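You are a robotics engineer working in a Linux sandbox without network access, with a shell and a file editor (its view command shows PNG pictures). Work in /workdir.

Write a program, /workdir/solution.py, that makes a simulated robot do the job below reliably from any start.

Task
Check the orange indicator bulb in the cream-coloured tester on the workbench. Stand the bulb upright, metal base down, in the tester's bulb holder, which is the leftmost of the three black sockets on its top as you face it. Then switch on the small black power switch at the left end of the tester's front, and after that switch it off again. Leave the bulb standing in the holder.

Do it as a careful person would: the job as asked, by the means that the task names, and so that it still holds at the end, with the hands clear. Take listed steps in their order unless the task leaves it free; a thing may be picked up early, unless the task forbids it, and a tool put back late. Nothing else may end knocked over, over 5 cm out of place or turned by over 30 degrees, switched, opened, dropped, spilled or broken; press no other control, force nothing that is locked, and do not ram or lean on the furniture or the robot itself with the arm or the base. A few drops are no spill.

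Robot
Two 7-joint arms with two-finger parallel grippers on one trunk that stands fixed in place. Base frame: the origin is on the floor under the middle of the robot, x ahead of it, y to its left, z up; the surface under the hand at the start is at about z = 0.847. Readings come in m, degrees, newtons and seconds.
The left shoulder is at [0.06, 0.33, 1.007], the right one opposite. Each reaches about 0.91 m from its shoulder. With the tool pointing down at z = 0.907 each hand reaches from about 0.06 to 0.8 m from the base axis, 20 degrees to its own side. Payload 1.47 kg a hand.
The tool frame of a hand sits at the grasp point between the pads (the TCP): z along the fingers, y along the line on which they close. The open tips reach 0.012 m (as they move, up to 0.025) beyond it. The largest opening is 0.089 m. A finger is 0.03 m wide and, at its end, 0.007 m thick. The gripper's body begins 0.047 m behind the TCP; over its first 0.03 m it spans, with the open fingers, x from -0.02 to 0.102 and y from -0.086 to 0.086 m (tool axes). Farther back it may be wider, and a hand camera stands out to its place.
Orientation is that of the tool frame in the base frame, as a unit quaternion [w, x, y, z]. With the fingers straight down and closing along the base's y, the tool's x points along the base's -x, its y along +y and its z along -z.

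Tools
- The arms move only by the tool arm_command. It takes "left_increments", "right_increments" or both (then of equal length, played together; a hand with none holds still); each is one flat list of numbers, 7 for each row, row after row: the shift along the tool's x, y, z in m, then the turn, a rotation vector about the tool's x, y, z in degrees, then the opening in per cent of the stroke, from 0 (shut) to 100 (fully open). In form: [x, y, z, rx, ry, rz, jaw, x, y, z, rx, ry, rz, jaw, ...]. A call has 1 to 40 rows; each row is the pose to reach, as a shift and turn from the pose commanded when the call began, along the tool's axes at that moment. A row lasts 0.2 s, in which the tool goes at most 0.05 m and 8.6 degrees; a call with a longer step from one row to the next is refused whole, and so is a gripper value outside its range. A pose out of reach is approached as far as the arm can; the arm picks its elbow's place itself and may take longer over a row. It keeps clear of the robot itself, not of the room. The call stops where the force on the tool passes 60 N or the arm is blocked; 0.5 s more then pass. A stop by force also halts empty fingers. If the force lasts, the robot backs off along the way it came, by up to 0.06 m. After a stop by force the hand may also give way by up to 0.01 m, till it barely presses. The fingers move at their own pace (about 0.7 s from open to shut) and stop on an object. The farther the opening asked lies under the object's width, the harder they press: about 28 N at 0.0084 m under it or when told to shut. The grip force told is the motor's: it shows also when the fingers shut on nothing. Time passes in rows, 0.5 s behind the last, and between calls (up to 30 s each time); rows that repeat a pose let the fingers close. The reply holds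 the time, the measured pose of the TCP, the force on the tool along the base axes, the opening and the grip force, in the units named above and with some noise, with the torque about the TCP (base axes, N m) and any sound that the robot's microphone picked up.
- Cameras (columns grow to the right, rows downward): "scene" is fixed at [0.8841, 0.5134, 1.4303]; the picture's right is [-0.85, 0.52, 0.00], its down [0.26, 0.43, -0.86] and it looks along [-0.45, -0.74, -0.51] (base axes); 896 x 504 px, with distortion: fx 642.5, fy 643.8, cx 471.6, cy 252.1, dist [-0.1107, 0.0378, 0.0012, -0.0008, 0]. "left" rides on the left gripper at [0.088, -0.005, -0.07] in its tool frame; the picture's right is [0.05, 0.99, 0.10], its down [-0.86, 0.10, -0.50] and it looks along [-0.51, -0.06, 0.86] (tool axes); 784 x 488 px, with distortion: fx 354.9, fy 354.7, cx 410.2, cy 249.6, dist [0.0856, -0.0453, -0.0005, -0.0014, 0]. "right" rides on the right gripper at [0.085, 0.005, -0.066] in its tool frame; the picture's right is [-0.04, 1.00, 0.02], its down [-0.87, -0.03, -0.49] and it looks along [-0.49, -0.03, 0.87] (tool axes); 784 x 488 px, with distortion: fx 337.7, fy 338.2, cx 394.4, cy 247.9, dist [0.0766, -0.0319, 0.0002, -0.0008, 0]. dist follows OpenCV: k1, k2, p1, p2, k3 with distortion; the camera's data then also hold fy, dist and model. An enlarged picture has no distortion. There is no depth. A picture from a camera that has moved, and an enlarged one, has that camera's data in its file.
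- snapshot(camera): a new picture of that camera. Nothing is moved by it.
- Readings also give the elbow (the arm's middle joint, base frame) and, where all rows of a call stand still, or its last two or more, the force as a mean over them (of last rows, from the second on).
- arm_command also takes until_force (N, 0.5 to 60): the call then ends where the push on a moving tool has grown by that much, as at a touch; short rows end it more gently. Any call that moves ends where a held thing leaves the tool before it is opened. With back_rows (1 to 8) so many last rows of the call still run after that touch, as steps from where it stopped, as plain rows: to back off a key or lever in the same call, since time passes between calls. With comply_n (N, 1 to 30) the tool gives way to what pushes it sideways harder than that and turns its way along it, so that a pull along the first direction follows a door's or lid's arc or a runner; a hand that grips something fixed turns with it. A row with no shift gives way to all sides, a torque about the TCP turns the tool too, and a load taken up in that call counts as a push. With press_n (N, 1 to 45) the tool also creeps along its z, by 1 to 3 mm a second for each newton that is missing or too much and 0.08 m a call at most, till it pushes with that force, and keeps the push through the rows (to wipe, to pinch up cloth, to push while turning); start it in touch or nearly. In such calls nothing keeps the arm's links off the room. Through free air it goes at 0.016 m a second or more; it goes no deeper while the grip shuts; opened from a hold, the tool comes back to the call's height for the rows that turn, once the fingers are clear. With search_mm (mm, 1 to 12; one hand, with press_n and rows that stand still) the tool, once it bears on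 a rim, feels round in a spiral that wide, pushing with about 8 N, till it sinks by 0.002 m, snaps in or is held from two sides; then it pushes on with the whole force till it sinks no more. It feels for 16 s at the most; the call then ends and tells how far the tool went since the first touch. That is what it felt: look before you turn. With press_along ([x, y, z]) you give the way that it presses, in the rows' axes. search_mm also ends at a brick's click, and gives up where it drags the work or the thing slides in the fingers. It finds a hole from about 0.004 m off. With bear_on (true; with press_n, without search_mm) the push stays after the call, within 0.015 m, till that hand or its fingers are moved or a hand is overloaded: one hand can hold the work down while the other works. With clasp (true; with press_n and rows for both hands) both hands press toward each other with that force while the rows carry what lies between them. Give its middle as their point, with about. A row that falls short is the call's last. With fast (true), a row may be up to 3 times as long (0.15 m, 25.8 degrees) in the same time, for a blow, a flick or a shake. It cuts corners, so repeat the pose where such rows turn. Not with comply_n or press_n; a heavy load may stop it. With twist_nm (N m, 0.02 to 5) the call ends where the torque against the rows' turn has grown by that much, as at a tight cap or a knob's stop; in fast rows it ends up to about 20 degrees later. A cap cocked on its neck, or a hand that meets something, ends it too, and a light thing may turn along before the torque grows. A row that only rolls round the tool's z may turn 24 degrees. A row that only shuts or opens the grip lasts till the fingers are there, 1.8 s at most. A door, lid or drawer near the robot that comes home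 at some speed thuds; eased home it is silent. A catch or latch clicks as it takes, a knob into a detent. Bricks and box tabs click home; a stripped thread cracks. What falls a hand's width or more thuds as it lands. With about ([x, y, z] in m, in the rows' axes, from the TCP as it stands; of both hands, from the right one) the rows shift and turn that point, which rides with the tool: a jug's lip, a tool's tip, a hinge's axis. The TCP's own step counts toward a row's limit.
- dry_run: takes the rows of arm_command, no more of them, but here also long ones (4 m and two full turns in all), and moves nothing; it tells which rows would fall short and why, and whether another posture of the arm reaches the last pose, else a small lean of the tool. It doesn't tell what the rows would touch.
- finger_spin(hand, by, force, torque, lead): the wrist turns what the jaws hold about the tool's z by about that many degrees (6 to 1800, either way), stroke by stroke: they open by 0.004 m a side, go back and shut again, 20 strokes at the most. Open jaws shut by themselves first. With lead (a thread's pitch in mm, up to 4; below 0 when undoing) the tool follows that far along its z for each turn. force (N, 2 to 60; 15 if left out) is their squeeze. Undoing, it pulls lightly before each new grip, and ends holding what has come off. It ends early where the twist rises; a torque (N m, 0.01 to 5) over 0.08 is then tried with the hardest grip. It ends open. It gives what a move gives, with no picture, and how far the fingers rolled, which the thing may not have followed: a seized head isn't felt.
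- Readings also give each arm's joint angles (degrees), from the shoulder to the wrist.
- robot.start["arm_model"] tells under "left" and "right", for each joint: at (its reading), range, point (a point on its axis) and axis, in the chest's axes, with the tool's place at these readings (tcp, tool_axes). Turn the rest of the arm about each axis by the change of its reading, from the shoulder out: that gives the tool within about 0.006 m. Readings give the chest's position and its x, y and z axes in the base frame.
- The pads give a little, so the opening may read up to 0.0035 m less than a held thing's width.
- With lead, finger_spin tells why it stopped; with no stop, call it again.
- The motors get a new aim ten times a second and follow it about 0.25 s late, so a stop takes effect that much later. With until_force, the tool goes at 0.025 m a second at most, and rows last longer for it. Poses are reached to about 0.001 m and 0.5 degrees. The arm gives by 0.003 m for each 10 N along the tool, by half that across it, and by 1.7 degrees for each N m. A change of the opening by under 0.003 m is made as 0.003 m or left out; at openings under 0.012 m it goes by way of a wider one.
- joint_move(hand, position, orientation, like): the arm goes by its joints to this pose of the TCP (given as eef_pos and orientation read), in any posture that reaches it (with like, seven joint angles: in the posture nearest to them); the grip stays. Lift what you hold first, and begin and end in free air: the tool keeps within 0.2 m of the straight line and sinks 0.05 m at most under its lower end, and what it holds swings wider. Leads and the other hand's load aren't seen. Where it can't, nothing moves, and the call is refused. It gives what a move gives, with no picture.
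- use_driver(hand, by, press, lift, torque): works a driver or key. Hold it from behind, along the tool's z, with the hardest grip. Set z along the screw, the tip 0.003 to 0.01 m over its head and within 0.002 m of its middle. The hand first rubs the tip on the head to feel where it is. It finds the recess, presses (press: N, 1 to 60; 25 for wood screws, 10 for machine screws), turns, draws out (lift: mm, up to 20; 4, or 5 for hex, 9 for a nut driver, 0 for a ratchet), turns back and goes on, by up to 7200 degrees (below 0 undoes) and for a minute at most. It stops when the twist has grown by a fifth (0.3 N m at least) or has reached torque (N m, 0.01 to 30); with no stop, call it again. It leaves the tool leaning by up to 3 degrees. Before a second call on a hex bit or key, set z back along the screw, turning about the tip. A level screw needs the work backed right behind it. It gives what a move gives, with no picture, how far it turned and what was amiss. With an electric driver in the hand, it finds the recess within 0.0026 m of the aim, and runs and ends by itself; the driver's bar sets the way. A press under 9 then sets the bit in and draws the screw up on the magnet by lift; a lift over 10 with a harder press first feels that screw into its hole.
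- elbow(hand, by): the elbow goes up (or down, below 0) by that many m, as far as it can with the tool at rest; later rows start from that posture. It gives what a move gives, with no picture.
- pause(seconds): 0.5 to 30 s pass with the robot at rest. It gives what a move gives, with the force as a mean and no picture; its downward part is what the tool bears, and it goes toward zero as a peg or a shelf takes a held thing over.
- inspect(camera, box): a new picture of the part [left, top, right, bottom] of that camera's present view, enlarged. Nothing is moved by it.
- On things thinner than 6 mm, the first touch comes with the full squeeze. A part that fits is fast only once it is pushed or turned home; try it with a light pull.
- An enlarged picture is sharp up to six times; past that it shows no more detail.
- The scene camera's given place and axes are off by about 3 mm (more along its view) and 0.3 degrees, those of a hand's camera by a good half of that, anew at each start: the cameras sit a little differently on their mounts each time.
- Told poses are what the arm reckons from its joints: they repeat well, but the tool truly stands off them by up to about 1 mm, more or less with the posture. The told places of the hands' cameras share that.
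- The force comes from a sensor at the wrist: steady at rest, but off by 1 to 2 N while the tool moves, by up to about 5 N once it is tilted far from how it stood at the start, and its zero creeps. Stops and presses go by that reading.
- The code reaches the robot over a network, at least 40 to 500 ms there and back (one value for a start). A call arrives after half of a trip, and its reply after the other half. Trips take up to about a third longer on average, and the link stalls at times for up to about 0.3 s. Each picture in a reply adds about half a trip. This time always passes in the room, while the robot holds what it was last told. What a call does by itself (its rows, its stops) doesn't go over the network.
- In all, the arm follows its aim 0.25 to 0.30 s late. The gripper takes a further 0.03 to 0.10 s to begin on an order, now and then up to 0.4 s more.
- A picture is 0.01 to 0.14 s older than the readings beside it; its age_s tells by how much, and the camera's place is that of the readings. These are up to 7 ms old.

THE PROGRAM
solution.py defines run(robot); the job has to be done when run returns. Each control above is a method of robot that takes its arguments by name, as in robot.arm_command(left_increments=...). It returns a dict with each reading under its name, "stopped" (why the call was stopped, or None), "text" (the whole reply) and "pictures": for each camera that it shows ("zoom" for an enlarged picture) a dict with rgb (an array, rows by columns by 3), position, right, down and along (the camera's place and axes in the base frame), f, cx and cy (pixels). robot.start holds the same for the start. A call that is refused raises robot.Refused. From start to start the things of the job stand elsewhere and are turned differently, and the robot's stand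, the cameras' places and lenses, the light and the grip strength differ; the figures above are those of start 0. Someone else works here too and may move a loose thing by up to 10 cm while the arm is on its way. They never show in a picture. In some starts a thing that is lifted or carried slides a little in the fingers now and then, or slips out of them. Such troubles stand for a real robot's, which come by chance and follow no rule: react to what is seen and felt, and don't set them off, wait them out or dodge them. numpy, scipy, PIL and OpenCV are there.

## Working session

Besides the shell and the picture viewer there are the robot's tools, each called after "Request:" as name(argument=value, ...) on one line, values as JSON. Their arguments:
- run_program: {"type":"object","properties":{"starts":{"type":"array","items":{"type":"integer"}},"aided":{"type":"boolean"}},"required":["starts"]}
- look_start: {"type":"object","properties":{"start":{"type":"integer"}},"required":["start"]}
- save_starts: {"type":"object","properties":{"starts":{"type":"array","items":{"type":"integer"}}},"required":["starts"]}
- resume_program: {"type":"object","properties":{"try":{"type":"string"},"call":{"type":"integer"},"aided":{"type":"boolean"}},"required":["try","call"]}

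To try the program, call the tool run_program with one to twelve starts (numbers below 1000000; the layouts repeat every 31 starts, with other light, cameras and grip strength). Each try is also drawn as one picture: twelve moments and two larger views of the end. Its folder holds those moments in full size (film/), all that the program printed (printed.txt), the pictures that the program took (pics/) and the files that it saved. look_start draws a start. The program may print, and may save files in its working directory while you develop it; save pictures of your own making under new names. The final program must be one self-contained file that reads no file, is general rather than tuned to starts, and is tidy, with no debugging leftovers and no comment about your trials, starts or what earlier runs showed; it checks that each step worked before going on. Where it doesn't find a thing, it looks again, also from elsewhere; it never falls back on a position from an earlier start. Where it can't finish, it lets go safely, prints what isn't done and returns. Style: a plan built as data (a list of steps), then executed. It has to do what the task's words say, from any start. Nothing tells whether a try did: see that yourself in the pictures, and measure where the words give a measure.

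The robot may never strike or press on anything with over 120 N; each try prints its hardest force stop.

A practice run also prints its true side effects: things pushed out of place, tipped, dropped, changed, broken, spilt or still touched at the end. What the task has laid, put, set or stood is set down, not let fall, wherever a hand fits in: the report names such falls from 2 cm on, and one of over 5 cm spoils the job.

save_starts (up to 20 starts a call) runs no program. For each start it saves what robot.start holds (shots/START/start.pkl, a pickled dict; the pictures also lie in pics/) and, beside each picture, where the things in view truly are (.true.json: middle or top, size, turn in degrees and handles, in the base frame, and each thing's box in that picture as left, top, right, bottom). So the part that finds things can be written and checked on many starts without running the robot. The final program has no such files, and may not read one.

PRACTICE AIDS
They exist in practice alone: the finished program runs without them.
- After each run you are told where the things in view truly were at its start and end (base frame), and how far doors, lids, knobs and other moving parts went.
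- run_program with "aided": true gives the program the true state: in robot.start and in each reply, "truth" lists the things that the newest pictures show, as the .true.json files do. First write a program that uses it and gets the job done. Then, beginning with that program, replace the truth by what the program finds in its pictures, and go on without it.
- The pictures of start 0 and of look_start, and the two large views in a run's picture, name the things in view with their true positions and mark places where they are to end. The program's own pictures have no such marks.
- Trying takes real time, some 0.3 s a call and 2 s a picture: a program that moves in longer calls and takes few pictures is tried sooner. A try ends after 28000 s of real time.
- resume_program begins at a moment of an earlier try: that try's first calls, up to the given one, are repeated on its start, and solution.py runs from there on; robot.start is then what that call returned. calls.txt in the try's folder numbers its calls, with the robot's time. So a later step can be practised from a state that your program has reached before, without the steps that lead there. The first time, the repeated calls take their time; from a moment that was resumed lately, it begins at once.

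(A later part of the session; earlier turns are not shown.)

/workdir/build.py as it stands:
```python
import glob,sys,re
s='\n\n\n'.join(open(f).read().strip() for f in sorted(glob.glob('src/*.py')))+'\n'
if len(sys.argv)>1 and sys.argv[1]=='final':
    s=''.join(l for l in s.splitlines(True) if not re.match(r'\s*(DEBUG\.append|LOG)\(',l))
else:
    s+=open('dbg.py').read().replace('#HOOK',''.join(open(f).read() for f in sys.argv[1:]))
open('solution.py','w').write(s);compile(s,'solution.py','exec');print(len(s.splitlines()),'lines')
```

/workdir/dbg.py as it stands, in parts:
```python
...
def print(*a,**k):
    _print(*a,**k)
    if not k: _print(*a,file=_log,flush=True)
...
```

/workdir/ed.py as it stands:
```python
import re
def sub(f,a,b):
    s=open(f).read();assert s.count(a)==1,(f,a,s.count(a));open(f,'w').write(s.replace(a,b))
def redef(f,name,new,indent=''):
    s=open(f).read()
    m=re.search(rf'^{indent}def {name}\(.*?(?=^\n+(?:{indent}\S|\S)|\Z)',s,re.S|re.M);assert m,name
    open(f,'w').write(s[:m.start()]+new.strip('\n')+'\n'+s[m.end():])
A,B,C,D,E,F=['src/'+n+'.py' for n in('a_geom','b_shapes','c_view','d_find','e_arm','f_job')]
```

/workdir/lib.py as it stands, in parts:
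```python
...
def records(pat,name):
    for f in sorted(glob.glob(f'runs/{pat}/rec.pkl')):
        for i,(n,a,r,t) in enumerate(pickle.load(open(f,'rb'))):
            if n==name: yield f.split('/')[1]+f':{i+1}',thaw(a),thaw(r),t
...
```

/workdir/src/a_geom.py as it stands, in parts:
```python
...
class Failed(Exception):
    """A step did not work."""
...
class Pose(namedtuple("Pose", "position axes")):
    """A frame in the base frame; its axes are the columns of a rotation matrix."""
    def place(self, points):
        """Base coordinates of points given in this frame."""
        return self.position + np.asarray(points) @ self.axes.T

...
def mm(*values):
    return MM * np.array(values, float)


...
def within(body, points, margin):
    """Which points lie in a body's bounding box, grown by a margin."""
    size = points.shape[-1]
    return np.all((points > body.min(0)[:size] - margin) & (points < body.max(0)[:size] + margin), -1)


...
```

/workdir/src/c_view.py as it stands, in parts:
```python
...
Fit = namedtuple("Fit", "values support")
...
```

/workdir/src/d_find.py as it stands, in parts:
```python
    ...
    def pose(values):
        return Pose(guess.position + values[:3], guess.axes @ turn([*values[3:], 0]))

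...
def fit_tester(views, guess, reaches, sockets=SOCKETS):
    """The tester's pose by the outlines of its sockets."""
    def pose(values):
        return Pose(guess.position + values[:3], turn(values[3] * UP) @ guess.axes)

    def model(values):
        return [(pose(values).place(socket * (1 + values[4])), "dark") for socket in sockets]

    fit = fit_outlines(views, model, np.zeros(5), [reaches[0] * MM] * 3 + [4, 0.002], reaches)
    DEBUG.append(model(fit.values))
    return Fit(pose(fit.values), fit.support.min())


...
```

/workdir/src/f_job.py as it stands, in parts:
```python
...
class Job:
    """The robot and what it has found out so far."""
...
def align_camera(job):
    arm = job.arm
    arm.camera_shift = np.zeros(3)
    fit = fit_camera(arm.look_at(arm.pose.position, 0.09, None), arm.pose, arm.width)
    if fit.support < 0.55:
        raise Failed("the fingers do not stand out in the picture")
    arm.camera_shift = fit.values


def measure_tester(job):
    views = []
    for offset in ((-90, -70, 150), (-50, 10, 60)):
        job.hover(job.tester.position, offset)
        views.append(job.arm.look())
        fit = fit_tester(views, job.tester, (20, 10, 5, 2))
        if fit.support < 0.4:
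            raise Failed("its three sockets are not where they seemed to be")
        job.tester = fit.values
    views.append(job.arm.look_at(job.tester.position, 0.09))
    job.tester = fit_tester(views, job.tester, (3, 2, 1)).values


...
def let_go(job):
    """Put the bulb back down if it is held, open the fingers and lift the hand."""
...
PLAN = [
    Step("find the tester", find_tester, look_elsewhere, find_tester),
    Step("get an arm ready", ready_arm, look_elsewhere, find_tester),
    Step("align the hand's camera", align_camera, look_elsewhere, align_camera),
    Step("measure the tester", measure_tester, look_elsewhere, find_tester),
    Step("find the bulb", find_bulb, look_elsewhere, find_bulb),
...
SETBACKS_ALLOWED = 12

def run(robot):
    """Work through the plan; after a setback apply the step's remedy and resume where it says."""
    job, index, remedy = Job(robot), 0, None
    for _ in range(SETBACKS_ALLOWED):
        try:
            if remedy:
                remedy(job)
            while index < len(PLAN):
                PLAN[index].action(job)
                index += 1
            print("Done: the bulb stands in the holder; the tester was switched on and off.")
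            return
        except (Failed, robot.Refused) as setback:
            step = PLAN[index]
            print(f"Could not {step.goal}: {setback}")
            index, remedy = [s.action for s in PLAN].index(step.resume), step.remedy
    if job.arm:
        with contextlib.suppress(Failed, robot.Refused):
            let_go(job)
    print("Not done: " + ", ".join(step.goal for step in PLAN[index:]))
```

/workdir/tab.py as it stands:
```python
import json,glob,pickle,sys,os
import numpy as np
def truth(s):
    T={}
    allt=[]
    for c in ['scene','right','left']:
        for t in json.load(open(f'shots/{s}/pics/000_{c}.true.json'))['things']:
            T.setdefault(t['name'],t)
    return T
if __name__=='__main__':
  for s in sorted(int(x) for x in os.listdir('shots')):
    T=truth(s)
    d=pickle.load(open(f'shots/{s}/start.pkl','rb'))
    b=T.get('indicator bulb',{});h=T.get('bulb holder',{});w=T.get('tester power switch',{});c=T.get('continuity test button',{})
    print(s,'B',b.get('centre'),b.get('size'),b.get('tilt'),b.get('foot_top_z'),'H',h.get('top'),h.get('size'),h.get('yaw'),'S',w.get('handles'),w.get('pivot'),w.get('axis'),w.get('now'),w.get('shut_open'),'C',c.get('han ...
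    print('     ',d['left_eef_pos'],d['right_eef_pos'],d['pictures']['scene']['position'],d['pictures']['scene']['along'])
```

View /workdir/pics/a.png

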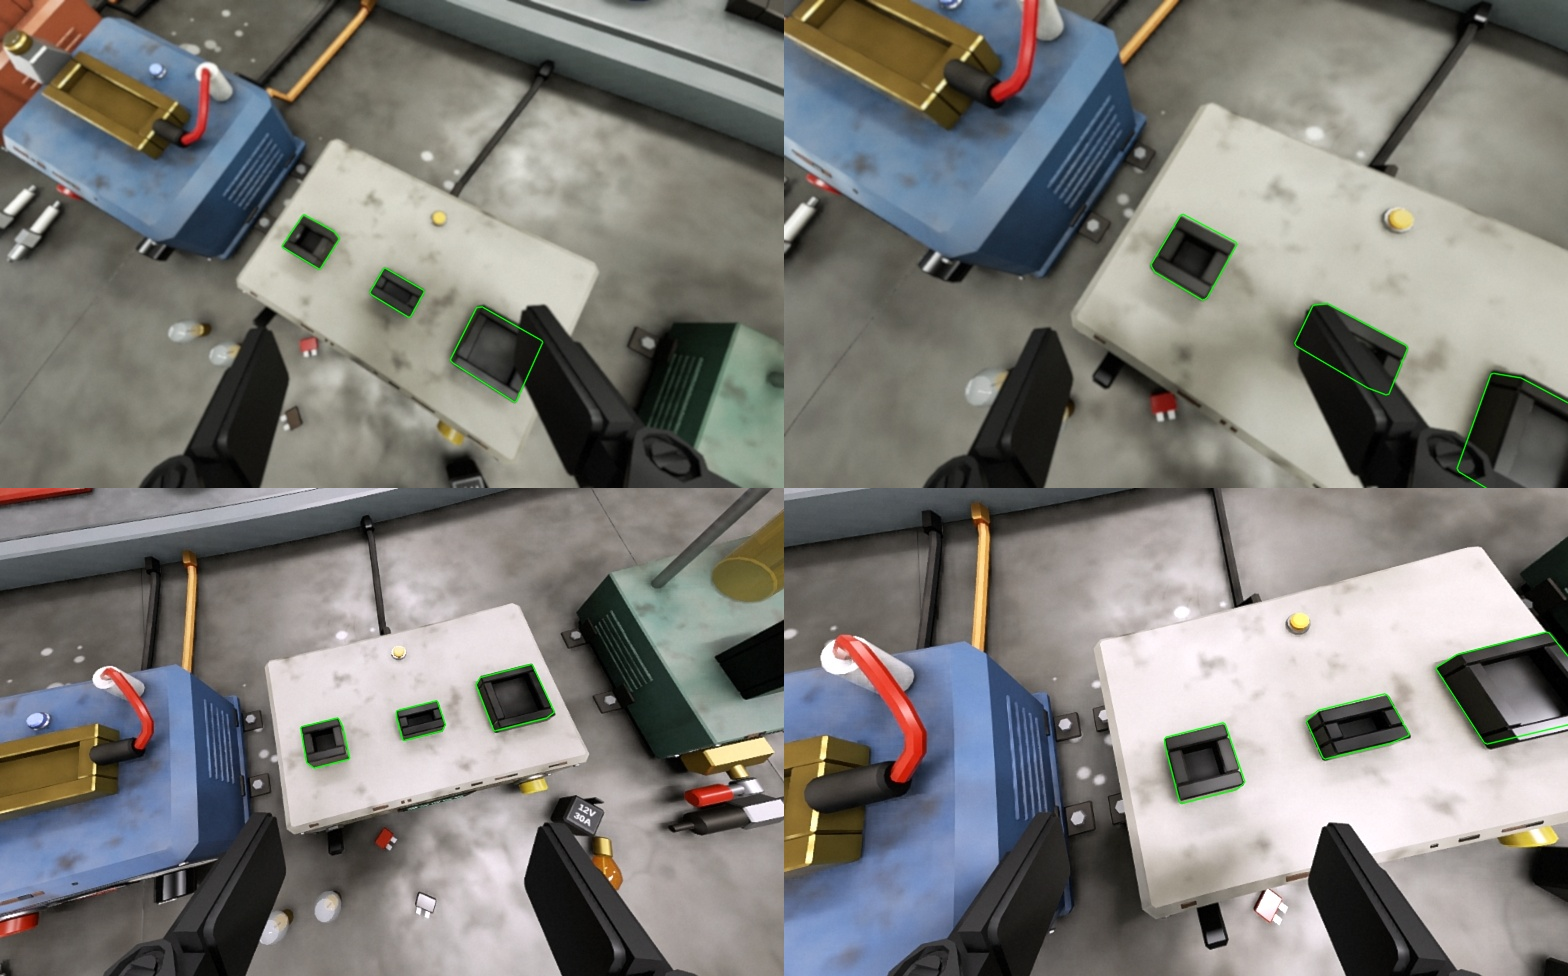

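```bash
cd /workdir && python - <<'E'
from ed import *
sub(D,"return Fit(pose(fit.values), fit.support.min())","return Fit(pose(fit.values), fit.support.mean())")
E
cat > t15.py <<'E'
from lib import *
good=[];bad=[]
for tag,a,r,t in list(records('016*','fit_tester'))+list(records('022*','fit_tester')):
    if len(a[0])>1: continue
    f=fit_tester(*a)
    out=[f.support]
    for sh in ((0,90,0),(0,-90,0),(60,0,0),(0,200,0),(-120,0,0)):
        g=Pose(a[1].place(mm(*sh)),a[1].axes)
        out.append(fit_tester(a[0],g,a[2]).support)
    print(tag,np.array(out))
E
python t15.py
```

```text
016_start31:3 [0.89 0.38 0.36 0.11 0.34 0.26]
016_start32:3 [0.9  0.26 0.44 0.13 0.25 0.29]
016_start33:3 [0.82 0.34 0.45 0.14 0.34 0.2 ]
016_start34:3 [0.93 0.3  0.4  0.13 0.35 0.27]
016_start35:3 [0.88 0.29 0.51 0.12 0.32 0.28]
016_start36:3 [0.92 0.31 0.5  0.12 0.3  0.32]
016_start37:3 [0.88 0.26 0.45 0.12 0.25 0.22]
016_start38:3 [0.86 0.25 0.34 0.13 0.28 0.26]
016_start39:3 [0.92 0.32 0.35 0.12 0.26 0.21]
016_start40:3 [0.96 0.34 0.41 0.12 0.31 0.29]
016_start41:3 [0.94 0.39 0.35 0.11 0.28 0.23]
016_start42:3 [0.94 0.41 0.42 0.14 0.32 0.27]
022_start1:3 [0.94 0.48 0.44 0.14 0.29 0.28]
022_start1:10 [0.8  0.48 0.39 0.08 0.34 0.27]
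```

```bash
cd /workdir && python - <<'E'
from ed import *
sub(F,"        if fit.support < 0.4:\n            raise Failed(\"its three","        if fit.support < 0.6:\n            raise Failed(\"its three")
sub(F,'''    arm = job.arm
    if job.holds_bulb:
        with contextlib''','''    arm = job.arm
    if arm is None:
        return
    if job.holds_bulb:
        with contextlib''')
redef(F,'run','''
def run(robot):
    """Work through the plan; after a setback apply the step's remedy and resume where it says."""
    job, index, remedy = Job(robot), 0, None
    for _ in range(SETBACKS_ALLOWED):
        try:
            if remedy:
                remedy(job)
                remedy = None
            while index < len(PLAN):
                PLAN[index].action(job)
                index += 1
            print("Done: the bulb stands in the holder; the tester was switched on and off.")
            return
        except (Failed, robot.Refused) as setback:
            step = PLAN[index]
            print(f"Could not {'recover' if remedy else step.goal}: {setback}")
            if remedy:
                remedy = let_go
            else:
                index, remedy = [s.action for s in PLAN].index(step.resume), step.remedy
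    with contextlib.suppress(Failed, robot.Refused):
        let_go(job)
    print("Not done: " + ", ".join(step.goal for step in PLAN[index:]))
''')
sub(A,'''    size = points.shape[-1]
    return np.all((points > body.min(0)[:size] - margin) & (points < body.max(0)[:size] + margin), -1)''','''    body = body[:, :points.shape[-1]]
    return np.all((points > body.min(0) - margin) & (points < body.max(0) + margin), -1)''')
E
tail -32 src/f_job.py; python build.py
```

```text
    Step("see that the bulb stands", check_bulb, look_again, find_bulb),
    Step("switch the tester on", switch_on, let_go, switch_on),
    Step("switch the tester off", switch_off, let_go, switch_off),
    Step("see that the bulb still stands", check_bulb, look_again, find_bulb),
    Step("take the hand away", withdraw, let_go, withdraw),
]
SETBACKS_ALLOWED = 12


def run(robot):
    """Work through the plan; after a setback apply the step's remedy and resume where it says."""
    job, index, remedy = Job(robot), 0, None
    for _ in range(SETBACKS_ALLOWED):
        try:
            if remedy:
                remedy(job)
                remedy = None
            while index < len(PLAN):
                PLAN[index].action(job)
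                index += 1
            print("Done: the bulb stands in the holder; the tester was switched on and off.")
            return
        except (Failed, robot.Refused) as setback:
            step = PLAN[index]
            print(f"Could not {'recover' if remedy else step.goal}: {setback}")
            if remedy:
                remedy = let_go
            else:
                index, remedy = [s.action for s in PLAN].index(step.resume), step.remedy
    with contextlib.suppress(Failed, robot.Refused):
        let_go(job)
    print("Not done: " + ", ".join(step.goal for step in PLAN[index:]))
1100 lines
```

Request:
run_program(starts=[43,44,45,46,62,63,64,65,66,67,68,69], aided=true)

```text
start 43: the program ran to its end; ended at 141 s after 105 calls; force stops 0; side effects: none; picture: runs/023_start43/film.png
truly, at the start (base frame, m): indicator bulb middle [0.428, -0.146, 0.865], turned -134.0 degrees; bulb holder top [0.717, 0.033, 0.929], turned -86.0 degrees; tester power switch middle [0.632, 0.042, 0.888], turned to 0.0 degrees (shut 0.0, open 50.0); relay middle [0.541, -0.143, 0.855], turned -72.0 degrees; tail light bulb middle [0.56, 0.111, 0.865], turned -130.0 degrees; chamber pressure dial middle [0.623, 0.187, 0.889], turned to 0.0 degrees (shut 0.0, open 180.0); tail light bulb middle [0.581, 0.057, 0.865], turned -25.0 degrees; scorched fuse middle [0.583, -0.065, 0.844], turned 145.0 degrees; relay middle [0.602, -0.195, 0.855], turned -88.0 degrees; continuity test button middle [0.651, -0.162, 0.876], slid to -0.0 (shut 0.0, open 0.006); new spark plug middle [0.542, 0.362, 0.85], turned 6.0 degrees; spark test button middle [0.619, 0.312, 0.891], slid to -0.0 (shut 0.0, open 0.006); injector tester bleed valve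 middle [0.619, -0.329, 0.873], turned to 90.0 degrees (shut 0.0, open 90.0); new spark plug middle [0.538, 0.412, 0.85], turned -1.0 degrees; diesel injector middle [0.596, -0.343, 0.853], turned 4.0 degrees; fuse middle [0.631, 0.026, 0.844], turned 77.0 degrees
truly, at the end (base frame, m): indicator bulb middle [0.718, 0.033, 0.953], turned -91.0 degrees; bulb holder top [0.717, 0.033, 0.929], turned -86.0 degrees; tester power switch middle [0.632, 0.042, 0.888], turned to 0.0 degrees (shut 0.0, open 50.0); tail light bulb middle [0.56, 0.111, 0.865], turned -130.0 degrees; chamber pressure dial middle [0.623, 0.187, 0.889], turned to 0.0 degrees (shut 0.0, open 180.0); tail light bulb middle [0.581, 0.057, 0.865], turned -25.0 degrees; fuse middle [0.631, 0.026, 0.844], turned 77.0 degrees; scorched fuse middle [0.583, -0.065, 0.844], turned 145.0 degrees; new spark plug middle [0.542, 0.362, 0.85], turned 6.0 degrees; relay middle [0.541, -0.143, 0.855], turned -72.0 degrees; continuity test button middle [0.651, -0.162, 0.876], slid to -0.0 (shut 0.0, open 0.006); new spark plug middle [0.538, 0.412, 0.85], turned -1.0 degrees; relay middle [0.602, -0.195, 0.855], turned -88.0 degrees
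truly, parts that move: tester power switch turns from 0 (shut) to 50 (open) degrees: 0 at the start, 0 to 50 on the way, 0 at the end; chamber pressure dial turns from 0 (shut) to 180 (open) degrees: 0 at the start, 0 to 0 on the way, 0 at the end; continuity test button slides from 0 (shut) to 6 (open) mm: -0 at the start, -0 to -0 on the way, -0 at the end; spark test button slides from 0 (shut) to 6 (open) mm: -0 at the start, -0 to -0 on the way, -0 at the end; injector tester bleed valve turns from 0 (shut) to 90 (open) degrees: 90 at the start, 90 to 90 on the way, 90 at the end; main bench second drawer slides from 0 (shut) to 340 (open) mm: 0 at the start, 0 to 0 on the way, 0 at the end
Could not pick up the bulb: the bulb is no longer where it was
Done: the bulb stands in the holder; the tester was switched on and off.

start 44: the program ran to its end; ended at 139 s after 85 calls; force stops 0; side effects: none; picture: runs/023_start44/film.png
truly, at the start (base frame, m): indicator bulb middle [0.4, -0.094, 0.877], turned -1.0 degrees; bulb holder top [0.746, 0.002, 0.941], turned -87.0 degrees; tester power switch middle [0.661, 0.012, 0.9], turned to 0.0 degrees (shut 0.0, open 50.0); tail light bulb middle [0.611, 0.092, 0.877], turned -125.0 degrees; tail light bulb middle [0.598, 0.035, 0.877], turned -132.0 degrees; chamber pressure dial middle [0.655, 0.157, 0.901], turned to 0.0 degrees (shut 0.0, open 180.0); relay middle [0.564, -0.191, 0.867], turned -81.0 degrees; spark test button middle [0.652, 0.282, 0.903], slid to -0.0 (shut 0.0, open 0.006); new spark plug middle [0.575, 0.333, 0.862], turned 5.0 degrees; fuse middle [0.646, -0.018, 0.856], turned 90.0 degrees; new spark plug middle [0.572, 0.383, 0.862], turned -2.0 degrees
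truly, at the end (base frame, m): indicator bulb middle [0.747, 0.001, 0.965], turned 26.0 degrees; bulb holder top [0.746, 0.002, 0.941], turned -87.0 degrees; tester power switch middle [0.661, 0.012, 0.9], turned to 0.0 degrees (shut 0.0, open 50.0); tail light bulb middle [0.611, 0.092, 0.877], turned -125.0 degrees; chamber pressure dial middle [0.655, 0.157, 0.901], turned to 0.0 degrees (shut 0.0, open 180.0); tail light bulb middle [0.598, 0.035, 0.877], turned -132.0 degrees; fuse middle [0.646, -0.018, 0.856], turned 90.0 degrees; spark test button middle [0.652, 0.282, 0.903], slid to -0.0 (shut 0.0, open 0.006); scorched fuse middle [0.667, -0.061, 0.856], turned 101.0 degrees; relay middle [0.654, -0.124, 0.867], turned -8.0 degrees; new spark plug middle [0.575, 0.333, 0.862], turned 5.0 degrees; relay middle [0.564, -0.191, 0.867], turned -81.0 degrees; continuity test button middle [0.677, -0.192, 0.888], slid to -0.0 (shut 0.0, open 0.006); new spark plug middle [0.572, 0.383, 0.862], turned -2.0 degrees
truly, parts that move: tester power switch turns from 0 (shut) to 50 (open) degrees: 0 at the start, 0 to 50 on the way, 0 at the end; chamber pressure dial turns from 0 (shut) to 180 (open) degrees: 0 at the start, 0 to 0 on the way, 0 at the end; spark test button slides from 0 (shut) to 6 (open) mm: -0 at the start, -0 to -0 on the way, -0 at the end; continuity test button slides from 0 (shut) to 6 (open) mm: -0 at the start, -0 to -0 on the way, -0 at the end; main bench second drawer slides from 0 (shut) to 340 (open) mm: 0 at the start, 0 to 0 on the way, 0 at the end; injector tester bleed valve turns from 0 (shut) to 90 (open) degrees: 90 at the start, 90 to 90 on the way, 90 at the end; injector tester lever turns from 0 (shut) to 35 (open) degrees: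 -0 at the start, -0 to -0 on the way, -0 at the end
Done: the bulb stands in the holder; the tester was switched on and off.

start 45: the program ran to its end; ended at 138 s after 98 calls; force stops 0; side effects: none; picture: runs/023_start45/film.png
truly, at the start (base frame, m): indicator bulb middle [0.471, -0.153, 0.866], turned -119.0 degrees; bulb holder top [0.729, 0.001, 0.93], turned -85.0 degrees; tester power switch middle [0.644, 0.008, 0.889], turned to 0.0 degrees (shut 0.0, open 50.0); tail light bulb middle [0.583, 0.089, 0.866], turned -124.0 degrees; tail light bulb middle [0.576, 0.028, 0.866], turned -65.0 degrees; chamber pressure dial middle [0.633, 0.153, 0.89], turned to 0.0 degrees (shut 0.0, open 180.0); fuse middle [0.552, -0.027, 0.845], turned 77.0 degrees; relay middle [0.538, -0.232, 0.857], turned -98.0 degrees; spark test button middle [0.627, 0.278, 0.892], slid to -0.0 (shut 0.0, open 0.006); new spark plug middle [0.548, 0.326, 0.851], turned 7.0 degrees; scorched fuse middle [0.566, -0.081, 0.845], turned 115.0 degrees; new spark plug middle [0.544, 0.377, 0.851], turned 0.0 degrees; relay middle [0.646, -0.166, 0.857], turned -129.0 degrees; continuity test button middle [0.667, -0.195, 0.877], slid to -0.0 (shut 0.0, open 0.006); injector tester bleed valve middle [0.638, -0.363, 0.874], turned to 90.0 degrees (shut 0.0, open 90.0); diesel injector middle [0.614, -0.378, 0.854], turned 5.0 degrees
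truly, at the end (base frame, m): indicator bulb middle [0.729, 0.001, 0.954], turned -95.0 degrees; bulb holder top [0.729, 0.001, 0.93], turned -85.0 degrees; tester power switch middle [0.644, 0.008, 0.889], turned to 0.0 degrees (shut 0.0, open 50.0); chamber pressure dial middle [0.633, 0.153, 0.89], turned to 0.0 degrees (shut 0.0, open 180.0); tail light bulb middle [0.583, 0.089, 0.866], turned -124.0 degrees; tail light bulb middle [0.576, 0.028, 0.866], turned -65.0 degrees; fuse middle [0.552, -0.027, 0.845], turned 77.0 degrees; spark test button middle [0.627, 0.278, 0.892], slid to -0.0 (shut 0.0, open 0.006); scorched fuse middle [0.566, -0.081, 0.845], turned 115.0 degrees; new spark plug middle [0.548, 0.326, 0.851], turned 7.0 degrees; relay middle [0.646, -0.166, 0.857], turned -129.0 degrees; continuity test button middle [0.667, -0.195, 0.877], slid to -0.0 (shut 0.0, open 0.006); new spark plug middle [0.544, 0.377, 0.851], turned 0.0 degrees; relay middle [0.538, -0.232, 0.857], turned -98.0 degrees
truly, parts that move: tester power switch turns from 0 (shut) to 50 (open) degrees: 0 at the start, 0 to 50 on the way, 0 at the end; chamber pressure dial turns from 0 (shut) to 180 (open) degrees: 0 at the start, 0 to 0 on the way, 0 at the end; spark test button slides from 0 (shut) to 6 (open) mm: -0 at the start, -0 to -0 on the way, -0 at the end; continuity test button slides from 0 (shut) to 6 (open) mm: -0 at the start, -0 to -0 on the way, -0 at the end; injector tester bleed valve turns from 0 (shut) to 90 (open) degrees: 90 at the start, 90 to 90 on the way, 90 at the end; main bench second drawer slides from 0 (shut) to 340 (open) mm: 0 at the start, 0 to 0 on the way, 0 at the end
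Done: the bulb stands in the holder; the tester was switched on and off.

start 46: the program ran to its end; ended at 156 s after 97 calls; force stops 0; side effects: none; picture: runs/023_start46/film.png
truly, at the start (base frame, m): indicator bulb middle [0.502, 0.0, 0.883], turned 89.0 degrees; bulb holder top [0.794, 0.019, 0.947], turned -95.0 degrees; tester power switch middle [0.712, 0.041, 0.906], turned to 0.0 degrees (shut 0.0, open 50.0); relay middle [0.563, -0.171, 0.874], turned -53.0 degrees; scorched fuse middle [0.635, 0.005, 0.862], turned 45.0 degrees; continuity test button middle [0.699, -0.164, 0.894], slid to -0.0 (shut 0.0, open 0.006); injector tester bleed valve middle [0.643, -0.324, 0.891], turned to 90.0 degrees (shut 0.0, open 90.0); diesel injector middle [0.617, -0.335, 0.871], turned -5.0 degrees; relay middle [0.689, -0.098, 0.874], turned -142.0 degrees; main bench second drawer middle [0.482, -0.065, 0.727], slid to 0.0 (shut 0.0, open 0.34); tail light bulb middle [0.657, 0.123, 0.883], turned -127.0 degrees
truly, at the end (base frame, m): indicator bulb middle [0.795, 0.019, 0.971], turned 100.0 degrees; bulb holder top [0.794, 0.019, 0.947], turned -95.0 degrees; tester power switch middle [0.712, 0.041, 0.906], turned to 0.0 degrees (shut 0.0, open 50.0); tail light bulb middle [0.657, 0.123, 0.883], turned -127.0 degrees; tail light bulb middle [0.668, 0.074, 0.883], turned -122.0 degrees; chamber pressure dial middle [0.725, 0.185, 0.907], turned to 0.0 degrees (shut 0.0, open 180.0); scorched fuse middle [0.635, 0.005, 0.862], turned 45.0 degrees; fuse middle [0.71, -0.002, 0.862], turned 75.0 degrees; relay middle [0.689, -0.098, 0.874], turned -142.0 degrees; continuity test button middle [0.699, -0.164, 0.894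], slid to -0.0 (shut 0.0, open 0.006); relay middle [0.563, -0.171, 0.874], turned -53.0 degrees; new spark plug middle [0.67, 0.37, 0.868], turned -3.0 degrees; new spark plug middle [0.674, 0.42, 0.868], turned -10.0 degrees
truly, parts that move: tester power switch turns from 0 (shut) to 50 (open) degrees: 0 at the start, 0 to 50 on the way, 0 at the end; continuity test button slides from 0 (shut) to 6 (open) mm: -0 at the start, -0 to -0 on the way, -0 at the end; injector tester bleed valve turns from 0 (shut) to 90 (open) degrees: 90 at the start, 90 to 90 on the way, 90 at the end; main bench second drawer slides from 0 (shut) to 340 (open) mm: 0 at the start, 0 to 0 on the way, 0 at the end; chamber pressure dial turns from 0 (shut) to 180 (open) degrees: 0 at the start, 0 to 0 on the way, 0 at the end; spark test button slides from 0 (shut) to 6 (open) mm: -0 at the start, -0 to -0 on the way, -0 at the end; injector tester lever turns from 0 (shut) to 35 (open) degrees: -0 at the start, -0 to -0 on the way, -0 at the end
Done: the bulb stands in the holder; the tester was switched on and off.

start 62: the program ran to its end; ended at 118 s after 86 calls; force stops 0; side effects: none; picture: runs/023_start62/film.png
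truly, at the start (base frame, m): indicator bulb middle [0.608, -0.12, 0.871], turned 127.0 degrees; bulb holder top [0.775, -0.058, 0.935], turned -95.0 degrees; tester power switch middle [0.693, -0.035, 0.894], turned to 0.0 degrees (shut 0.0, open 50.0); relay middle [0.547, -0.17, 0.86], turned -37.0 degrees; relay middle [0.599, -0.292, 0.86], turned -51.0 degrees; fuse middle [0.597, -0.06, 0.85], turned 29.0 degrees; continuity test button middle [0.679, -0.24, 0.882], slid to -0.0 (shut 0.0, open 0.006); tail light bulb middle [0.64, -0.014, 0.871], turned -141.0 degrees; tail light bulb middle [0.631, 0.052, 0.871], turned -54.0 degrees; injector tester bleed valve middle [0.621, -0.4, 0.879], turned to 90.0 degrees (shut 0.0, open 90.0); main bench second drawer middle [0.462, -0.139, 0.715], slid to 0.0 (shut 0.0, open 0.34); diesel injector middle [0.595, -0.41, 0.859], turned -5.0 degrees
truly, at the end (base frame, m): indicator bulb middle [0.775, -0.057, 0.959], turned 138.0 degrees; bulb holder top [0.775, -0.058, 0.935], turned -95.0 degrees; tester power switch middle [0.693, -0.035, 0.894], turned to 0.0 degrees (shut 0.0, open 50.0); tail light bulb middle [0.631, 0.052, 0.871], turned -54.0 degrees; tail light bulb middle [0.64, -0.014, 0.871], turned -141.0 degrees; chamber pressure dial middle [0.707, 0.109, 0.895], turned to 0.0 degrees (shut 0.0, open 180.0); fuse middle [0.597, -0.06, 0.85], turned 29.0 degrees; scorched fuse middle [0.692, -0.06, 0.85], turned 42.0 degrees; spark test button middle [0.722, 0.233, 0.897], slid to -0.0 (shut 0.0, open 0.006); relay middle [0.547, -0.17, 0.86], turned -37.0 degrees; new spark plug middle [0.654, 0.295, 0.856], turned -3.0 degrees; continuity test button middle [0.679, -0.24, 0.882], slid to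 -0.0 (shut 0.0, open 0.006); new spark plug middle [0.658, 0.345, 0.856], turned -10.0 degrees; relay middle [0.599, -0.292, 0.86], turned -51.0 degrees
truly, parts that move: tester power switch turns from 0 (shut) to 50 (open) degrees: 0 at the start, 0 to 50 on the way, 0 at the end; continuity test button slides from 0 (shut) to 6 (open) mm: -0 at the start, -0 to -0 on the way, -0 at the end; injector tester bleed valve turns from 0 (shut) to 90 (open) degrees: 90 at the start, 90 to 90 on the way, 90 at the end; main bench second drawer slides from 0 (shut) to 340 (open) mm: 0 at the start, 0 to 0 on the way, 0 at the end; chamber pressure dial turns from 0 (shut) to 180 (open) degrees: 0 at the start, 0 to 0 on the way, 0 at the end; spark test button slides from 0 (shut) to 6 (open) mm: -0 at the start, -0 to -0 on the way, -0 at the end
Done: the bulb stands in the holder; the tester was switched on and off.

start 63: the program ran to its end; ended at 143 s after 105 calls; force stops 0; side effects: none; picture: runs/023_start63/film.png
truly, at the start (base frame, m): indicator bulb middle [0.507, -0.121, 0.866], turned -93.0 degrees; bulb holder top [0.745, 0.084, 0.93], turned -94.0 degrees; tester power switch middle [0.663, 0.105, 0.889], turned to 0.0 degrees (shut 0.0, open 50.0); tail light bulb middle [0.611, 0.179, 0.866], turned -75.0 degrees; tail light bulb middle [0.611, 0.129, 0.866], turned -58.0 degrees; relay middle [0.557, -0.094, 0.857], turned -45.0 degrees; scorched fuse middle [0.58, 0.04, 0.845], turned 52.0 degrees; chamber pressure dial middle [0.674, 0.25, 0.89], turned to 0.0 degrees (shut 0.0, open 180.0); injector tester bleed valve middle [0.599, -0.261, 0.874], turned to 90.0 degrees (shut 0.0, open 90.0); relay middle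 [0.614, -0.135, 0.857], turned -141.0 degrees; diesel injector middle [0.573, -0.272, 0.854], turned -4.0 degrees; continuity test button middle [0.653, -0.099, 0.877], slid to -0.0 (shut 0.0, open 0.006)
truly, at the end (base frame, m): indicator bulb middle [0.745, 0.085, 0.954], turned -72.0 degrees; bulb holder top [0.745, 0.084, 0.93], turned -94.0 degrees; tester power switch middle [0.663, 0.105, 0.889], turned to 0.0 degrees (shut 0.0, open 50.0); tail light bulb middle [0.611, 0.129, 0.866], turned -58.0 degrees; tail light bulb middle [0.611, 0.179, 0.866], turned -75.0 degrees; chamber pressure dial middle [0.674, 0.25, 0.89], turned to 0.0 degrees (shut 0.0, open 180.0); scorched fuse middle [0.58, 0.04, 0.845], turned 52.0 degrees; fuse middle [0.65, 0.062, 0.845], turned 127.0 degrees; spark test button middle [0.687, 0.374, 0.892], slid to -0.0 (shut 0.0, open 0.006); relay middle [0.557, -0.094, 0.857], turned -45.0 degrees; continuity test button middle [0.653, -0.099, 0.877], slid to -0.0 (shut 0.0, open 0.006); relay middle [0.614, -0.135, 0.857], turned -141.0 degrees; new spark plug middle [0.617, 0.434, 0.851], turned -2.0 degrees; new spark plug middle [0.62, 0.485, 0.851], turned -9.0 degrees
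truly, parts that move: tester power switch turns from 0 (shut) to 50 (open) degrees: 0 at the start, 0 to 50 on the way, 0 at the end; chamber pressure dial turns from 0 (shut) to 180 (open) degrees: 0 at the start, 0 to 0 on the way, 0 at the end; injector tester bleed valve turns from 0 (shut) to 90 (open) degrees: 90 at the start, 90 to 90 on the way, 90 at the end; continuity test button slides from 0 (shut) to 6 (open) mm: -0 at the start, -0 to -0 on the way, -0 at the end; main bench second drawer slides from 0 (shut) to 340 (open) mm: 0 at the start, 0 to 0 on the way, 0 at the end; spark test button slides from 0 (shut) to 6 (open) mm: -0 at the start, -0 to -0 on the way, -0 at the end; injector tester lever turns from 0 (shut) to 35 (open) degrees: -0 at the start, -0 to -0 on the way, -0 at the end
Could not pick up the bulb: the bulb is no longer where it was
Done: the bulb stands in the holder; the tester was switched on and off.

start 64: the program ran to its end; ended at 142 s after 89 calls; force stops 0; side effects: none; picture: runs/023_start64/film.png
truly, at the start (base frame, m): indicator bulb middle [0.684, 0.027, 0.872], turned -101.0 degrees; bulb holder top [0.789, 0.125, 0.936], turned -88.0 degrees; tester power switch middle [0.705, 0.137, 0.894], turned to 0.0 degrees (shut 0.0, open 50.0); relay middle [0.622, -0.12, 0.863], turned -110.0 degrees; relay middle [0.619, -0.02, 0.863], turned -117.0 degrees; scorched fuse middle [0.602, 0.047, 0.851], turned 132.0 degrees; injector tester bleed valve middle [0.679, -0.233, 0.88], turned to 90.0 degrees (shut 0.0, open 90.0); diesel injector middle [0.654, -0.247, 0.86], turned 2.0 degrees; continuity test button middle [0.716, -0.068, 0.883], slid to -0.0 (shut 0.0, open 0.006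); main bench second drawer middle [0.489, 0.005, 0.715], slid to 0.0 (shut 0.0, open 0.34)
truly, at the end (base frame, m): indicator bulb middle [0.79, 0.125, 0.96], turned -105.0 degrees; bulb holder top [0.789, 0.125, 0.936], turned -88.0 degrees; tester power switch middle [0.705, 0.137, 0.894], turned to -0.0 degrees (shut 0.0, open 50.0); tail light bulb middle [0.639, 0.166, 0.872], turned -79.0 degrees; tail light bulb middle [0.638, 0.211, 0.872], turned -36.0 degrees; chamber pressure dial middle [0.701, 0.282, 0.896], turned to 0.0 degrees (shut 0.0, open 180.0); scorched fuse middle [0.602, 0.047, 0.851], turned 132.0 degrees; fuse middle [0.711, 0.089, 0.851], turned 64.0 degrees; relay middle [0.619, -0.02, 0.863], turned -117.0 degrees; continuity test button middle [0.716, -0.068, 0.883], slid to -0.0 (shut 0.0, open 0.006); relay middle [0.622, -0.12, 0.863], turned -110.0 degrees
truly, parts that move: tester power switch turns from 0 (shut) to 50 (open) degrees: 0 at the start, 0 to 50 on the way, -0 at the end; injector tester bleed valve turns from 0 (shut) to 90 (open) degrees: 90 at the start, 90 to 90 on the way, 90 at the end; continuity test button slides from 0 (shut) to 6 (open) mm: -0 at the start, -0 to -0 on the way, -0 at the end; main bench second drawer slides from 0 (shut) to 340 (open) mm: 0 at the start, 0 to 0 on the way, 0 at the end; chamber pressure dial turns from 0 (shut) to 180 (open) degrees: 0 at the start, 0 to 0 on the way, 0 at the end; spark test button slides from 0 (shut) to 6 (open) mm: -0 at the start, -0 to -0 on the way, -0 at the end; injector tester lever turns from 0 (shut) to 35 (open) degrees: -0 at the start, -0 to -0 on the way, -0 at the end
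Done: the bulb stands in the holder; the tester was switched on and off.

start 65: the program ran to its end; ended at 144 s after 86 calls; force stops 0; side effects: none; picture: runs/023_start65/film.png
truly, at the start (base frame, m): indicator bulb middle [0.472, -0.206, 0.871], turned 109.0 degrees; bulb holder top [0.741, -0.104, 0.935], turned -87.0 degrees; tester power switch middle [0.657, -0.092, 0.894], turned to 0.0 degrees (shut 0.0, open 50.0); relay middle [0.552, -0.303, 0.86], turned -133.0 degrees; relay middle [0.624, -0.256, 0.86], turned -98.0 degrees; fuse middle [0.563, -0.133, 0.85], turned 106.0 degrees; continuity test button middle [0.671, -0.297, 0.882], slid to -0.0 (shut 0.0, open 0.006); injector tester bleed valve middle [0.635, -0.463, 0.879], turned to 90.0 degrees (shut 0.0, open 90.0); scorched fuse middle [0.655, -0.189, 0.85], turned 145.0 degrees; diesel injector middle [0.611, -0.477, 0.859], turned 2.0 degrees; tail light bulb middle [0.609, -0.07, 0.871], turned -74.0 degrees; chamber pressure dial middle [0.651, 0.053, 0.895], turned to 0.0 degrees (shut 0.0, open 180.0); tail light bulb middle [0.606, -0.021, 0.871], turned -38.0 degrees; spark test button middle [0.65, 0.178, 0.897], slid to -0.0 (shut 0.0, open 0.006); new spark plug middle [0.573, 0.229, 0.856], turned 5.0 degrees
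truly, at the end (base frame, m): indicator bulb middle [0.743, -0.105, 0.959], turned 128.0 degrees; bulb holder top [0.741, -0.104, 0.935], turned -87.0 degrees; tester power switch middle [0.657, -0.092, 0.894], turned to 0.0 degrees (shut 0.0, open 50.0); chamber pressure dial middle [0.651, 0.053, 0.895], turned to 0.0 degrees (shut 0.0, open 180.0); tail light bulb middle [0.606, -0.021, 0.871], turned -38.0 degrees; tail light bulb middle [0.609, -0.07, 0.871], turned -74.0 degrees; spark test button middle [0.65, 0.178, 0.897], slid to -0.0 (shut 0.0, open 0.006); fuse middle [0.563, -0.133, 0.85], turned 106.0 degrees; scorched fuse middle [0.655, -0.189, 0.85], turned 145.0 degrees; new spark plug middle [0.573, 0.229, 0.856], turned 5.0 degrees; relay middle [0.624, -0.256, 0.86], turned -98.0 degrees; new spark plug middle [0.571, 0.279, 0.856], turned -2.0 degrees; continuity test button middle [0.671, -0.297, 0.882], slid to -0.0 (shut 0.0, open 0.006); relay middle [0.552, -0.303, 0.86], turned -133.0 degrees
truly, parts that move: tester power switch turns from 0 (shut) to 50 (open) degrees: 0 at the start, 0 to 50 on the way, 0 at the end; continuity test button slides from 0 (shut) to 6 (open) mm: -0 at the start, -0 to -0 on the way, -0 at the end; injector tester bleed valve turns from 0 (shut) to 90 (open) degrees: 90 at the start, 90 to 90 on the way, 90 at the end; chamber pressure dial turns from 0 (shut) to 180 (open) degrees: 0 at the start, 0 to 0 on the way, 0 at the end; spark test button slides from 0 (shut) to 6 (open) mm: -0 at the start, -0 to -0 on the way, -0 at the end; main bench second drawer slides from 0 (shut) to 340 (open) mm: 0 at the start, 0 to 0 on the way, 0 at the end; injector tester lever turns from 0 (shut) to 35 (open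) degrees: -0 at the start, -0 to -0 on the way, -0 at the end
Done: the bulb stands in the holder; the tester was switched on and off.

start 66: the program ran to its end; ended at 184 s after 104 calls; force stops 0; side effects: none; picture: runs/023_start66/film.png
truly, at the start (base frame, m): indicator bulb middle [0.343, -0.376, 0.879], turned -129.0 degrees; bulb holder top [0.694, -0.086, 0.943], turned -92.0 degrees; tester power switch middle [0.61, -0.068, 0.901], turned to 0.0 degrees (shut 0.0, open 50.0); tail light bulb middle [0.557, 0.009, 0.879], turned -92.0 degrees; chamber pressure dial middle [0.617, 0.077, 0.903], turned to 0.0 degrees (shut 0.0, open 180.0); tail light bulb middle [0.567, -0.037, 0.879], turned -69.0 degrees; spark test button middle [0.626, 0.202, 0.905], slid to -0.0 (shut 0.0, open 0.006); fuse middle [0.517, -0.123, 0.858], turned 43.0 degrees; relay middle [0.534, -0.337, 0.868], turned -59.0 degrees; scorched fuse middle [0.514, -0.172, 0.858], turned 130.0 degrees; new spark plug middle [0.554, 0.26, 0.864], turned 0.0 degrees
truly, at the end (base frame, m): indicator bulb middle [0.695, -0.087, 0.967], turned -93.0 degrees; bulb holder top [0.694, -0.086, 0.943], turned -92.0 degrees; tester power switch middle [0.61, -0.068, 0.901], turned to 0.0 degrees (shut 0.0, open 50.0); chamber pressure dial middle [0.617, 0.077, 0.903], turned to 0.0 degrees (shut 0.0, open 180.0); tail light bulb middle [0.557, 0.009, 0.879], turned -92.0 degrees; tail light bulb middle [0.567, -0.037, 0.879], turned -69.0 degrees; fuse middle [0.517, -0.123, 0.858], turned 43.0 degrees; scorched fuse middle [0.514, -0.172, 0.858], turned 130.0 degrees; relay middle [0.587, -0.208, 0.868], turned -42.0 degrees; new spark plug middle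 [0.554, 0.26, 0.864], turned 0.0 degrees; continuity test button middle [0.607, -0.273, 0.89], slid to -0.0 (shut 0.0, open 0.006); new spark plug middle [0.556, 0.31, 0.864], turned -7.0 degrees
truly, parts that move: tester power switch turns from 0 (shut) to 50 (open) degrees: 0 at the start, 0 to 50 on the way, 0 at the end; chamber pressure dial turns from 0 (shut) to 180 (open) degrees: 0 at the start, 0 to 0 on the way, 0 at the end; spark test button slides from 0 (shut) to 6 (open) mm: -0 at the start, -0 to -0 on the way, -0 at the end; continuity test button slides from 0 (shut) to 6 (open) mm: -0 at the start, -0 to -0 on the way, -0 at the end; injector tester bleed valve turns from 0 (shut) to 90 (open) degrees: 90 at the start, 90 to 90 on the way, 90 at the end; main bench second drawer slides from 0 (shut) to 340 (open) mm: 0 at the start, 0 to 0 on the way, 0 at the end; injector tester lever turns from 0 (shut) to 35 (open) degrees: -0 at the start, -0 to -0 on the way, -0 at the end; radiator cap tester bleed valve turns from 0 (shut) to 90 (open) degrees: 90 at the start, 90 to 90 on the way, 90 at the end
Could not pick up the bulb: the bulb is no longer where it was
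Done: the bulb stands in the holder; the tester was switched on and off.

start 67: the program ran to its end; ended at 143 s after 98 calls; force stops 0; side effects: none; picture: runs/023_start67/film.png
truly, at the start (base frame, m): indicator bulb middle [0.338, -0.332, 0.871], turned -97.0 degrees; bulb holder top [0.712, -0.174, 0.936], turned -97.0 degrees; tester power switch middle [0.63, -0.149, 0.894], turned to 0.0 degrees (shut 0.0, open 50.0); tail light bulb middle [0.584, -0.068, 0.871], turned -97.0 degrees; tail light bulb middle [0.572, -0.123, 0.871], turned -63.0 degrees; chamber pressure dial middle [0.649, -0.006, 0.896], turned to 0.0 degrees (shut 0.0, open 180.0); new spark plug middle [0.6, 0.181, 0.857], turned -5.0 degrees; spark test button middle [0.667, 0.118, 0.898], slid to -0.0 (shut 0.0, open 0.006); new spark plug middle [0.606, 0.231, 0.857], turned -12.0 degrees; fuse middle [0.622, -0.194, 0.85], turned 142.0 degrees; relay middle [0.569, -0.292, 0.862], turned -132.0 degrees; scorched fuse middle [0.618, -0.246, 0.85], turned 32.0 degrees; relay middle [0.579, -0.353, 0.862], turned 66.0 degrees; continuity test button middle [0.611, -0.354, 0.883], slid to -0.0 (shut 0.0, open 0.006)
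truly, at the end (base frame, m): indicator bulb middle [0.712, -0.175, 0.959], turned -65.0 degrees; bulb holder top [0.712, -0.174, 0.936], turned -97.0 degrees; tester power switch middle [0.63, -0.149, 0.894], turned to 0.0 degrees (shut 0.0, open 50.0); chamber pressure dial middle [0.649, -0.006, 0.896], turned to 0.0 degrees (shut 0.0, open 180.0); tail light bulb middle [0.584, -0.068, 0.871], turned -97.0 degrees; tail light bulb middle [0.572, -0.123, 0.871], turned -63.0 degrees; spark test button middle [0.667, 0.118, 0.898], slid to -0.0 (shut 0.0, open 0.006); fuse middle [0.622, -0.194, 0.85], turned 142.0 degrees; scorched fuse middle [0.618, -0.246, 0.85], turned 32.0 degrees; relay middle [0.569, -0.292, 0.862], turned -132.0 degrees; new spark plug middle [0.6, 0.181, 0.857], turned -5.0 degrees; continuity test button middle [0.611, -0.354, 0.883], slid to -0.0 (shut 0.0, open 0.006); new spark plug middle [0.606, 0.231, 0.857], turned -12.0 degrees; relay middle [0.579, -0.353, 0.862], turned 66.0 degrees; injector tester lever middle [0.623, -0.679, 1.07], turned to -0.0 degrees (shut 0.0, open 35.0)
truly, parts that move: tester power switch turns from 0 (shut) to 50 (open) degrees: 0 at the start, 0 to 49.9 on the way, 0 at the end; chamber pressure dial turns from 0 (shut) to 180 (open) degrees: 0 at the start, 0 to 0 on the way, 0 at the end; spark test button slides from 0 (shut) to 6 (open) mm: -0 at the start, -0 to -0 on the way, -0 at the end; continuity test button slides from 0 (shut) to 6 (open) mm: -0 at the start, -0 to -0 on the way, -0 at the end; injector tester lever turns from 0 (shut) to 35 (open) degrees: -0 at the start, -0 to -0 on the way, -0 at the end; injector tester bleed valve turns from 0 (shut) to 90 (open) degrees: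 90 at the start, 90 to 90 on the way, 90 at the end; main bench second drawer slides from 0 (shut) to 340 (open) mm: 0 at the start, 0 to 0 on the way, 0 at the end
Done: the bulb stands in the holder; the tester was switched on and off.

start 68: the program ran to its end; ended at 127 s after 85 calls; force stops 0; side effects: none; picture: runs/023_start68/film.png
truly, at the start (base frame, m): indicator bulb middle [0.288, -0.115, 0.874], turned -176.0 degrees; bulb holder top [0.714, 0.074, 0.938], turned -91.0 degrees; tester power switch middle [0.63, 0.09, 0.897], turned to 0.0 degrees (shut 0.0, open 50.0); relay middle [0.516, -0.058, 0.864], turned -52.0 degrees; tail light bulb middle [0.576, 0.166, 0.874], turned -91.0 degrees; tail light bulb middle [0.58, 0.118, 0.874], turned -86.0 degrees; injector tester bleed valve middle [0.587, -0.279, 0.882], turned to 90.0 degrees (shut 0.0, open 90.0); diesel injector middle [0.562, -0.292, 0.862], turned -1.0 degrees; continuity test button middle [0.633, -0.115, 0.885], slid to -0.0 (shut 0.0, open 0.006); relay middle [0.619, -0.087, 0.864], turned -102.0 degrees; fuse middle [0.574, 0.068, 0.853], turned 59.0 degrees; chamber pressure dial middle [0.634, 0.235, 0.898], turned to 0.0 degrees (shut 0.0, open 180.0); scorched fuse middle [0.607, -0.029, 0.853], turned 98.0 degrees; diesel injector middle [0.56, -0.422, 0.862], turned -1.0 degrees; main bench second drawer middle [0.408, -0.032, 0.718], slid to 0.0 (shut 0.0, open 0.34); spark test button middle [0.639, 0.36, 0.9], slid to -0.0 (shut 0.0, open 0.006)
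truly, at the end (base frame, m): indicator bulb middle [0.715, 0.073, 0.962], turned -134.0 degrees; bulb holder top [0.714, 0.074, 0.938], turned -91.0 degrees; tester power switch middle [0.63, 0.09, 0.897], turned to 0.0 degrees (shut 0.0, open 50.0); tail light bulb middle [0.576, 0.166, 0.874], turned -91.0 degrees; tail light bulb middle [0.58, 0.118, 0.874], turned -86.0 degrees; chamber pressure dial middle [0.634, 0.235, 0.898], turned to 0.0 degrees (shut 0.0, open 180.0); fuse middle [0.574, 0.068, 0.853], turned 59.0 degrees; spark test button middle [0.639, 0.36, 0.9], slid to -0.0 (shut 0.0, open 0.006); relay middle [0.516, -0.058, 0.864], turned -52.0 degrees; scorched fuse middle [0.607, -0.029, 0.853], turned 98.0 degrees; relay middle [0.619, -0.087, 0.864], turned -102.0 degrees; continuity test button middle [0.633, -0.115, 0.885], slid to -0.0 (shut 0.0, open 0.006); new spark plug middle [0.566, 0.416, 0.859], turned 1.0 degrees; new spark plug middle [0.567, 0.466, 0.859], turned -6.0 degrees
truly, parts that move: tester power switch turns from 0 (shut) to 50 (open) degrees: 0 at the start, 0 to 50 on the way, 0 at the end; injector tester bleed valve turns from 0 (shut) to 90 (open) degrees: 90 at the start, 90 to 90 on the way, 90 at the end; continuity test button slides from 0 (shut) to 6 (open) mm: -0 at the start, -0 to -0 on the way, -0 at the end; chamber pressure dial turns from 0 (shut) to 180 (open) degrees: 0 at the start, 0 to 0 on the way, 0 at the end; main bench second drawer slides from 0 (shut) to 340 (open) mm: 0 at the start, 0 to 0 on the way, 0 at the end; spark test button slides from 0 (shut) to 6 (open) mm: -0 at the start, -0 to -0 on the way, -0 at the end
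Done: the bulb stands in the holder; the tester was switched on and off.

start 69: the program ran to its end; ended at 151 s after 104 calls; force stops 0; side effects: none; picture: runs/023_start69/film.png
truly, at the start (base frame, m): indicator bulb middle [0.408, -0.184, 0.864], turned 84.0 degrees; bulb holder top [0.789, 0.138, 0.928], turned -86.0 degrees; tester power switch middle [0.704, 0.147, 0.887], turned to 0.0 degrees (shut 0.0, open 50.0); relay middle [0.585, -0.062, 0.855], turned -74.0 degrees; tail light bulb middle [0.643, 0.218, 0.864], turned -86.0 degrees; tail light bulb middle [0.657, 0.165, 0.864], turned -114.0 degrees; fuse middle [0.632, 0.121, 0.843], turned 97.0 degrees; scorched fuse middle [0.624, 0.05, 0.843], turned 132.0 degrees; injector tester bleed valve middle [0.692, -0.224, 0.872], turned to 90.0 degrees (shut 0.0, open 90.0); diesel injector middle [0.668, -0.239, 0.853], turned 4.0 degrees; chamber pressure dial middle [0.696, 0.292, 0.889], turned to 0.0 degrees (shut 0.0, open 180.0)
truly, at the end (base frame, m): indicator bulb middle [0.789, 0.137, 0.952], turned 125.0 degrees; bulb holder top [0.789, 0.138, 0.928], turned -86.0 degrees; tester power switch middle [0.704, 0.147, 0.887], turned to 0.0 degrees (shut 0.0, open 50.0); tail light bulb middle [0.643, 0.218, 0.864], turned -86.0 degrees; tail light bulb middle [0.657, 0.165, 0.864], turned -114.0 degrees; chamber pressure dial middle [0.696, 0.292, 0.889], turned to 0.0 degrees (shut 0.0, open 180.0); fuse middle [0.632, 0.121, 0.843], turned 97.0 degrees; scorched fuse middle [0.624, 0.05, 0.843], turned 132.0 degrees; relay middle [0.703, -0.023, 0.855], turned -138.0 degrees; relay middle [0.585, -0.062, 0.855], turned -74.0 degrees; continuity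 test button middle [0.723, -0.057, 0.876], slid to -0.0 (shut 0.0, open 0.006); new spark plug middle [0.613, 0.466, 0.85], turned 6.0 degrees; new spark plug middle [0.61, 0.517, 0.85], turned -1.0 degrees
truly, parts that move: tester power switch turns from 0 (shut) to 50 (open) degrees: 0 at the start, 0 to 50 on the way, 0 at the end; injector tester bleed valve turns from 0 (shut) to 90 (open) degrees: 90 at the start, 90 to 90 on the way, 90 at the end; chamber pressure dial turns from 0 (shut) to 180 (open) degrees: 0 at the start, 0 to 0 on the way, 0 at the end; continuity test button slides from 0 (shut) to 6 (open) mm: -0 at the start, -0 to -0 on the way, -0 at the end; main bench second drawer slides from 0 (shut) to 340 (open) mm: 0 at the start, 0 to 0 on the way, 0 at the end; spark test button slides from 0 (shut) to 6 (open) mm: -0 at the start, -0 to -0 on the way, -0 at the end; injector tester lever turns from 0 (shut) to 35 (open) degrees: -0 at the start, -0 to -0 on the way, -0 at the end; radiator cap tester bleed valve turns from 0 (shut) to 90 (open) degrees: 90 at the start, 90 to 90 on the way, 90 at the end
Could not pick up the bulb: the bulb is no longer where it was
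Done: the bulb stands in the holder; the tester was switched on and off.
```

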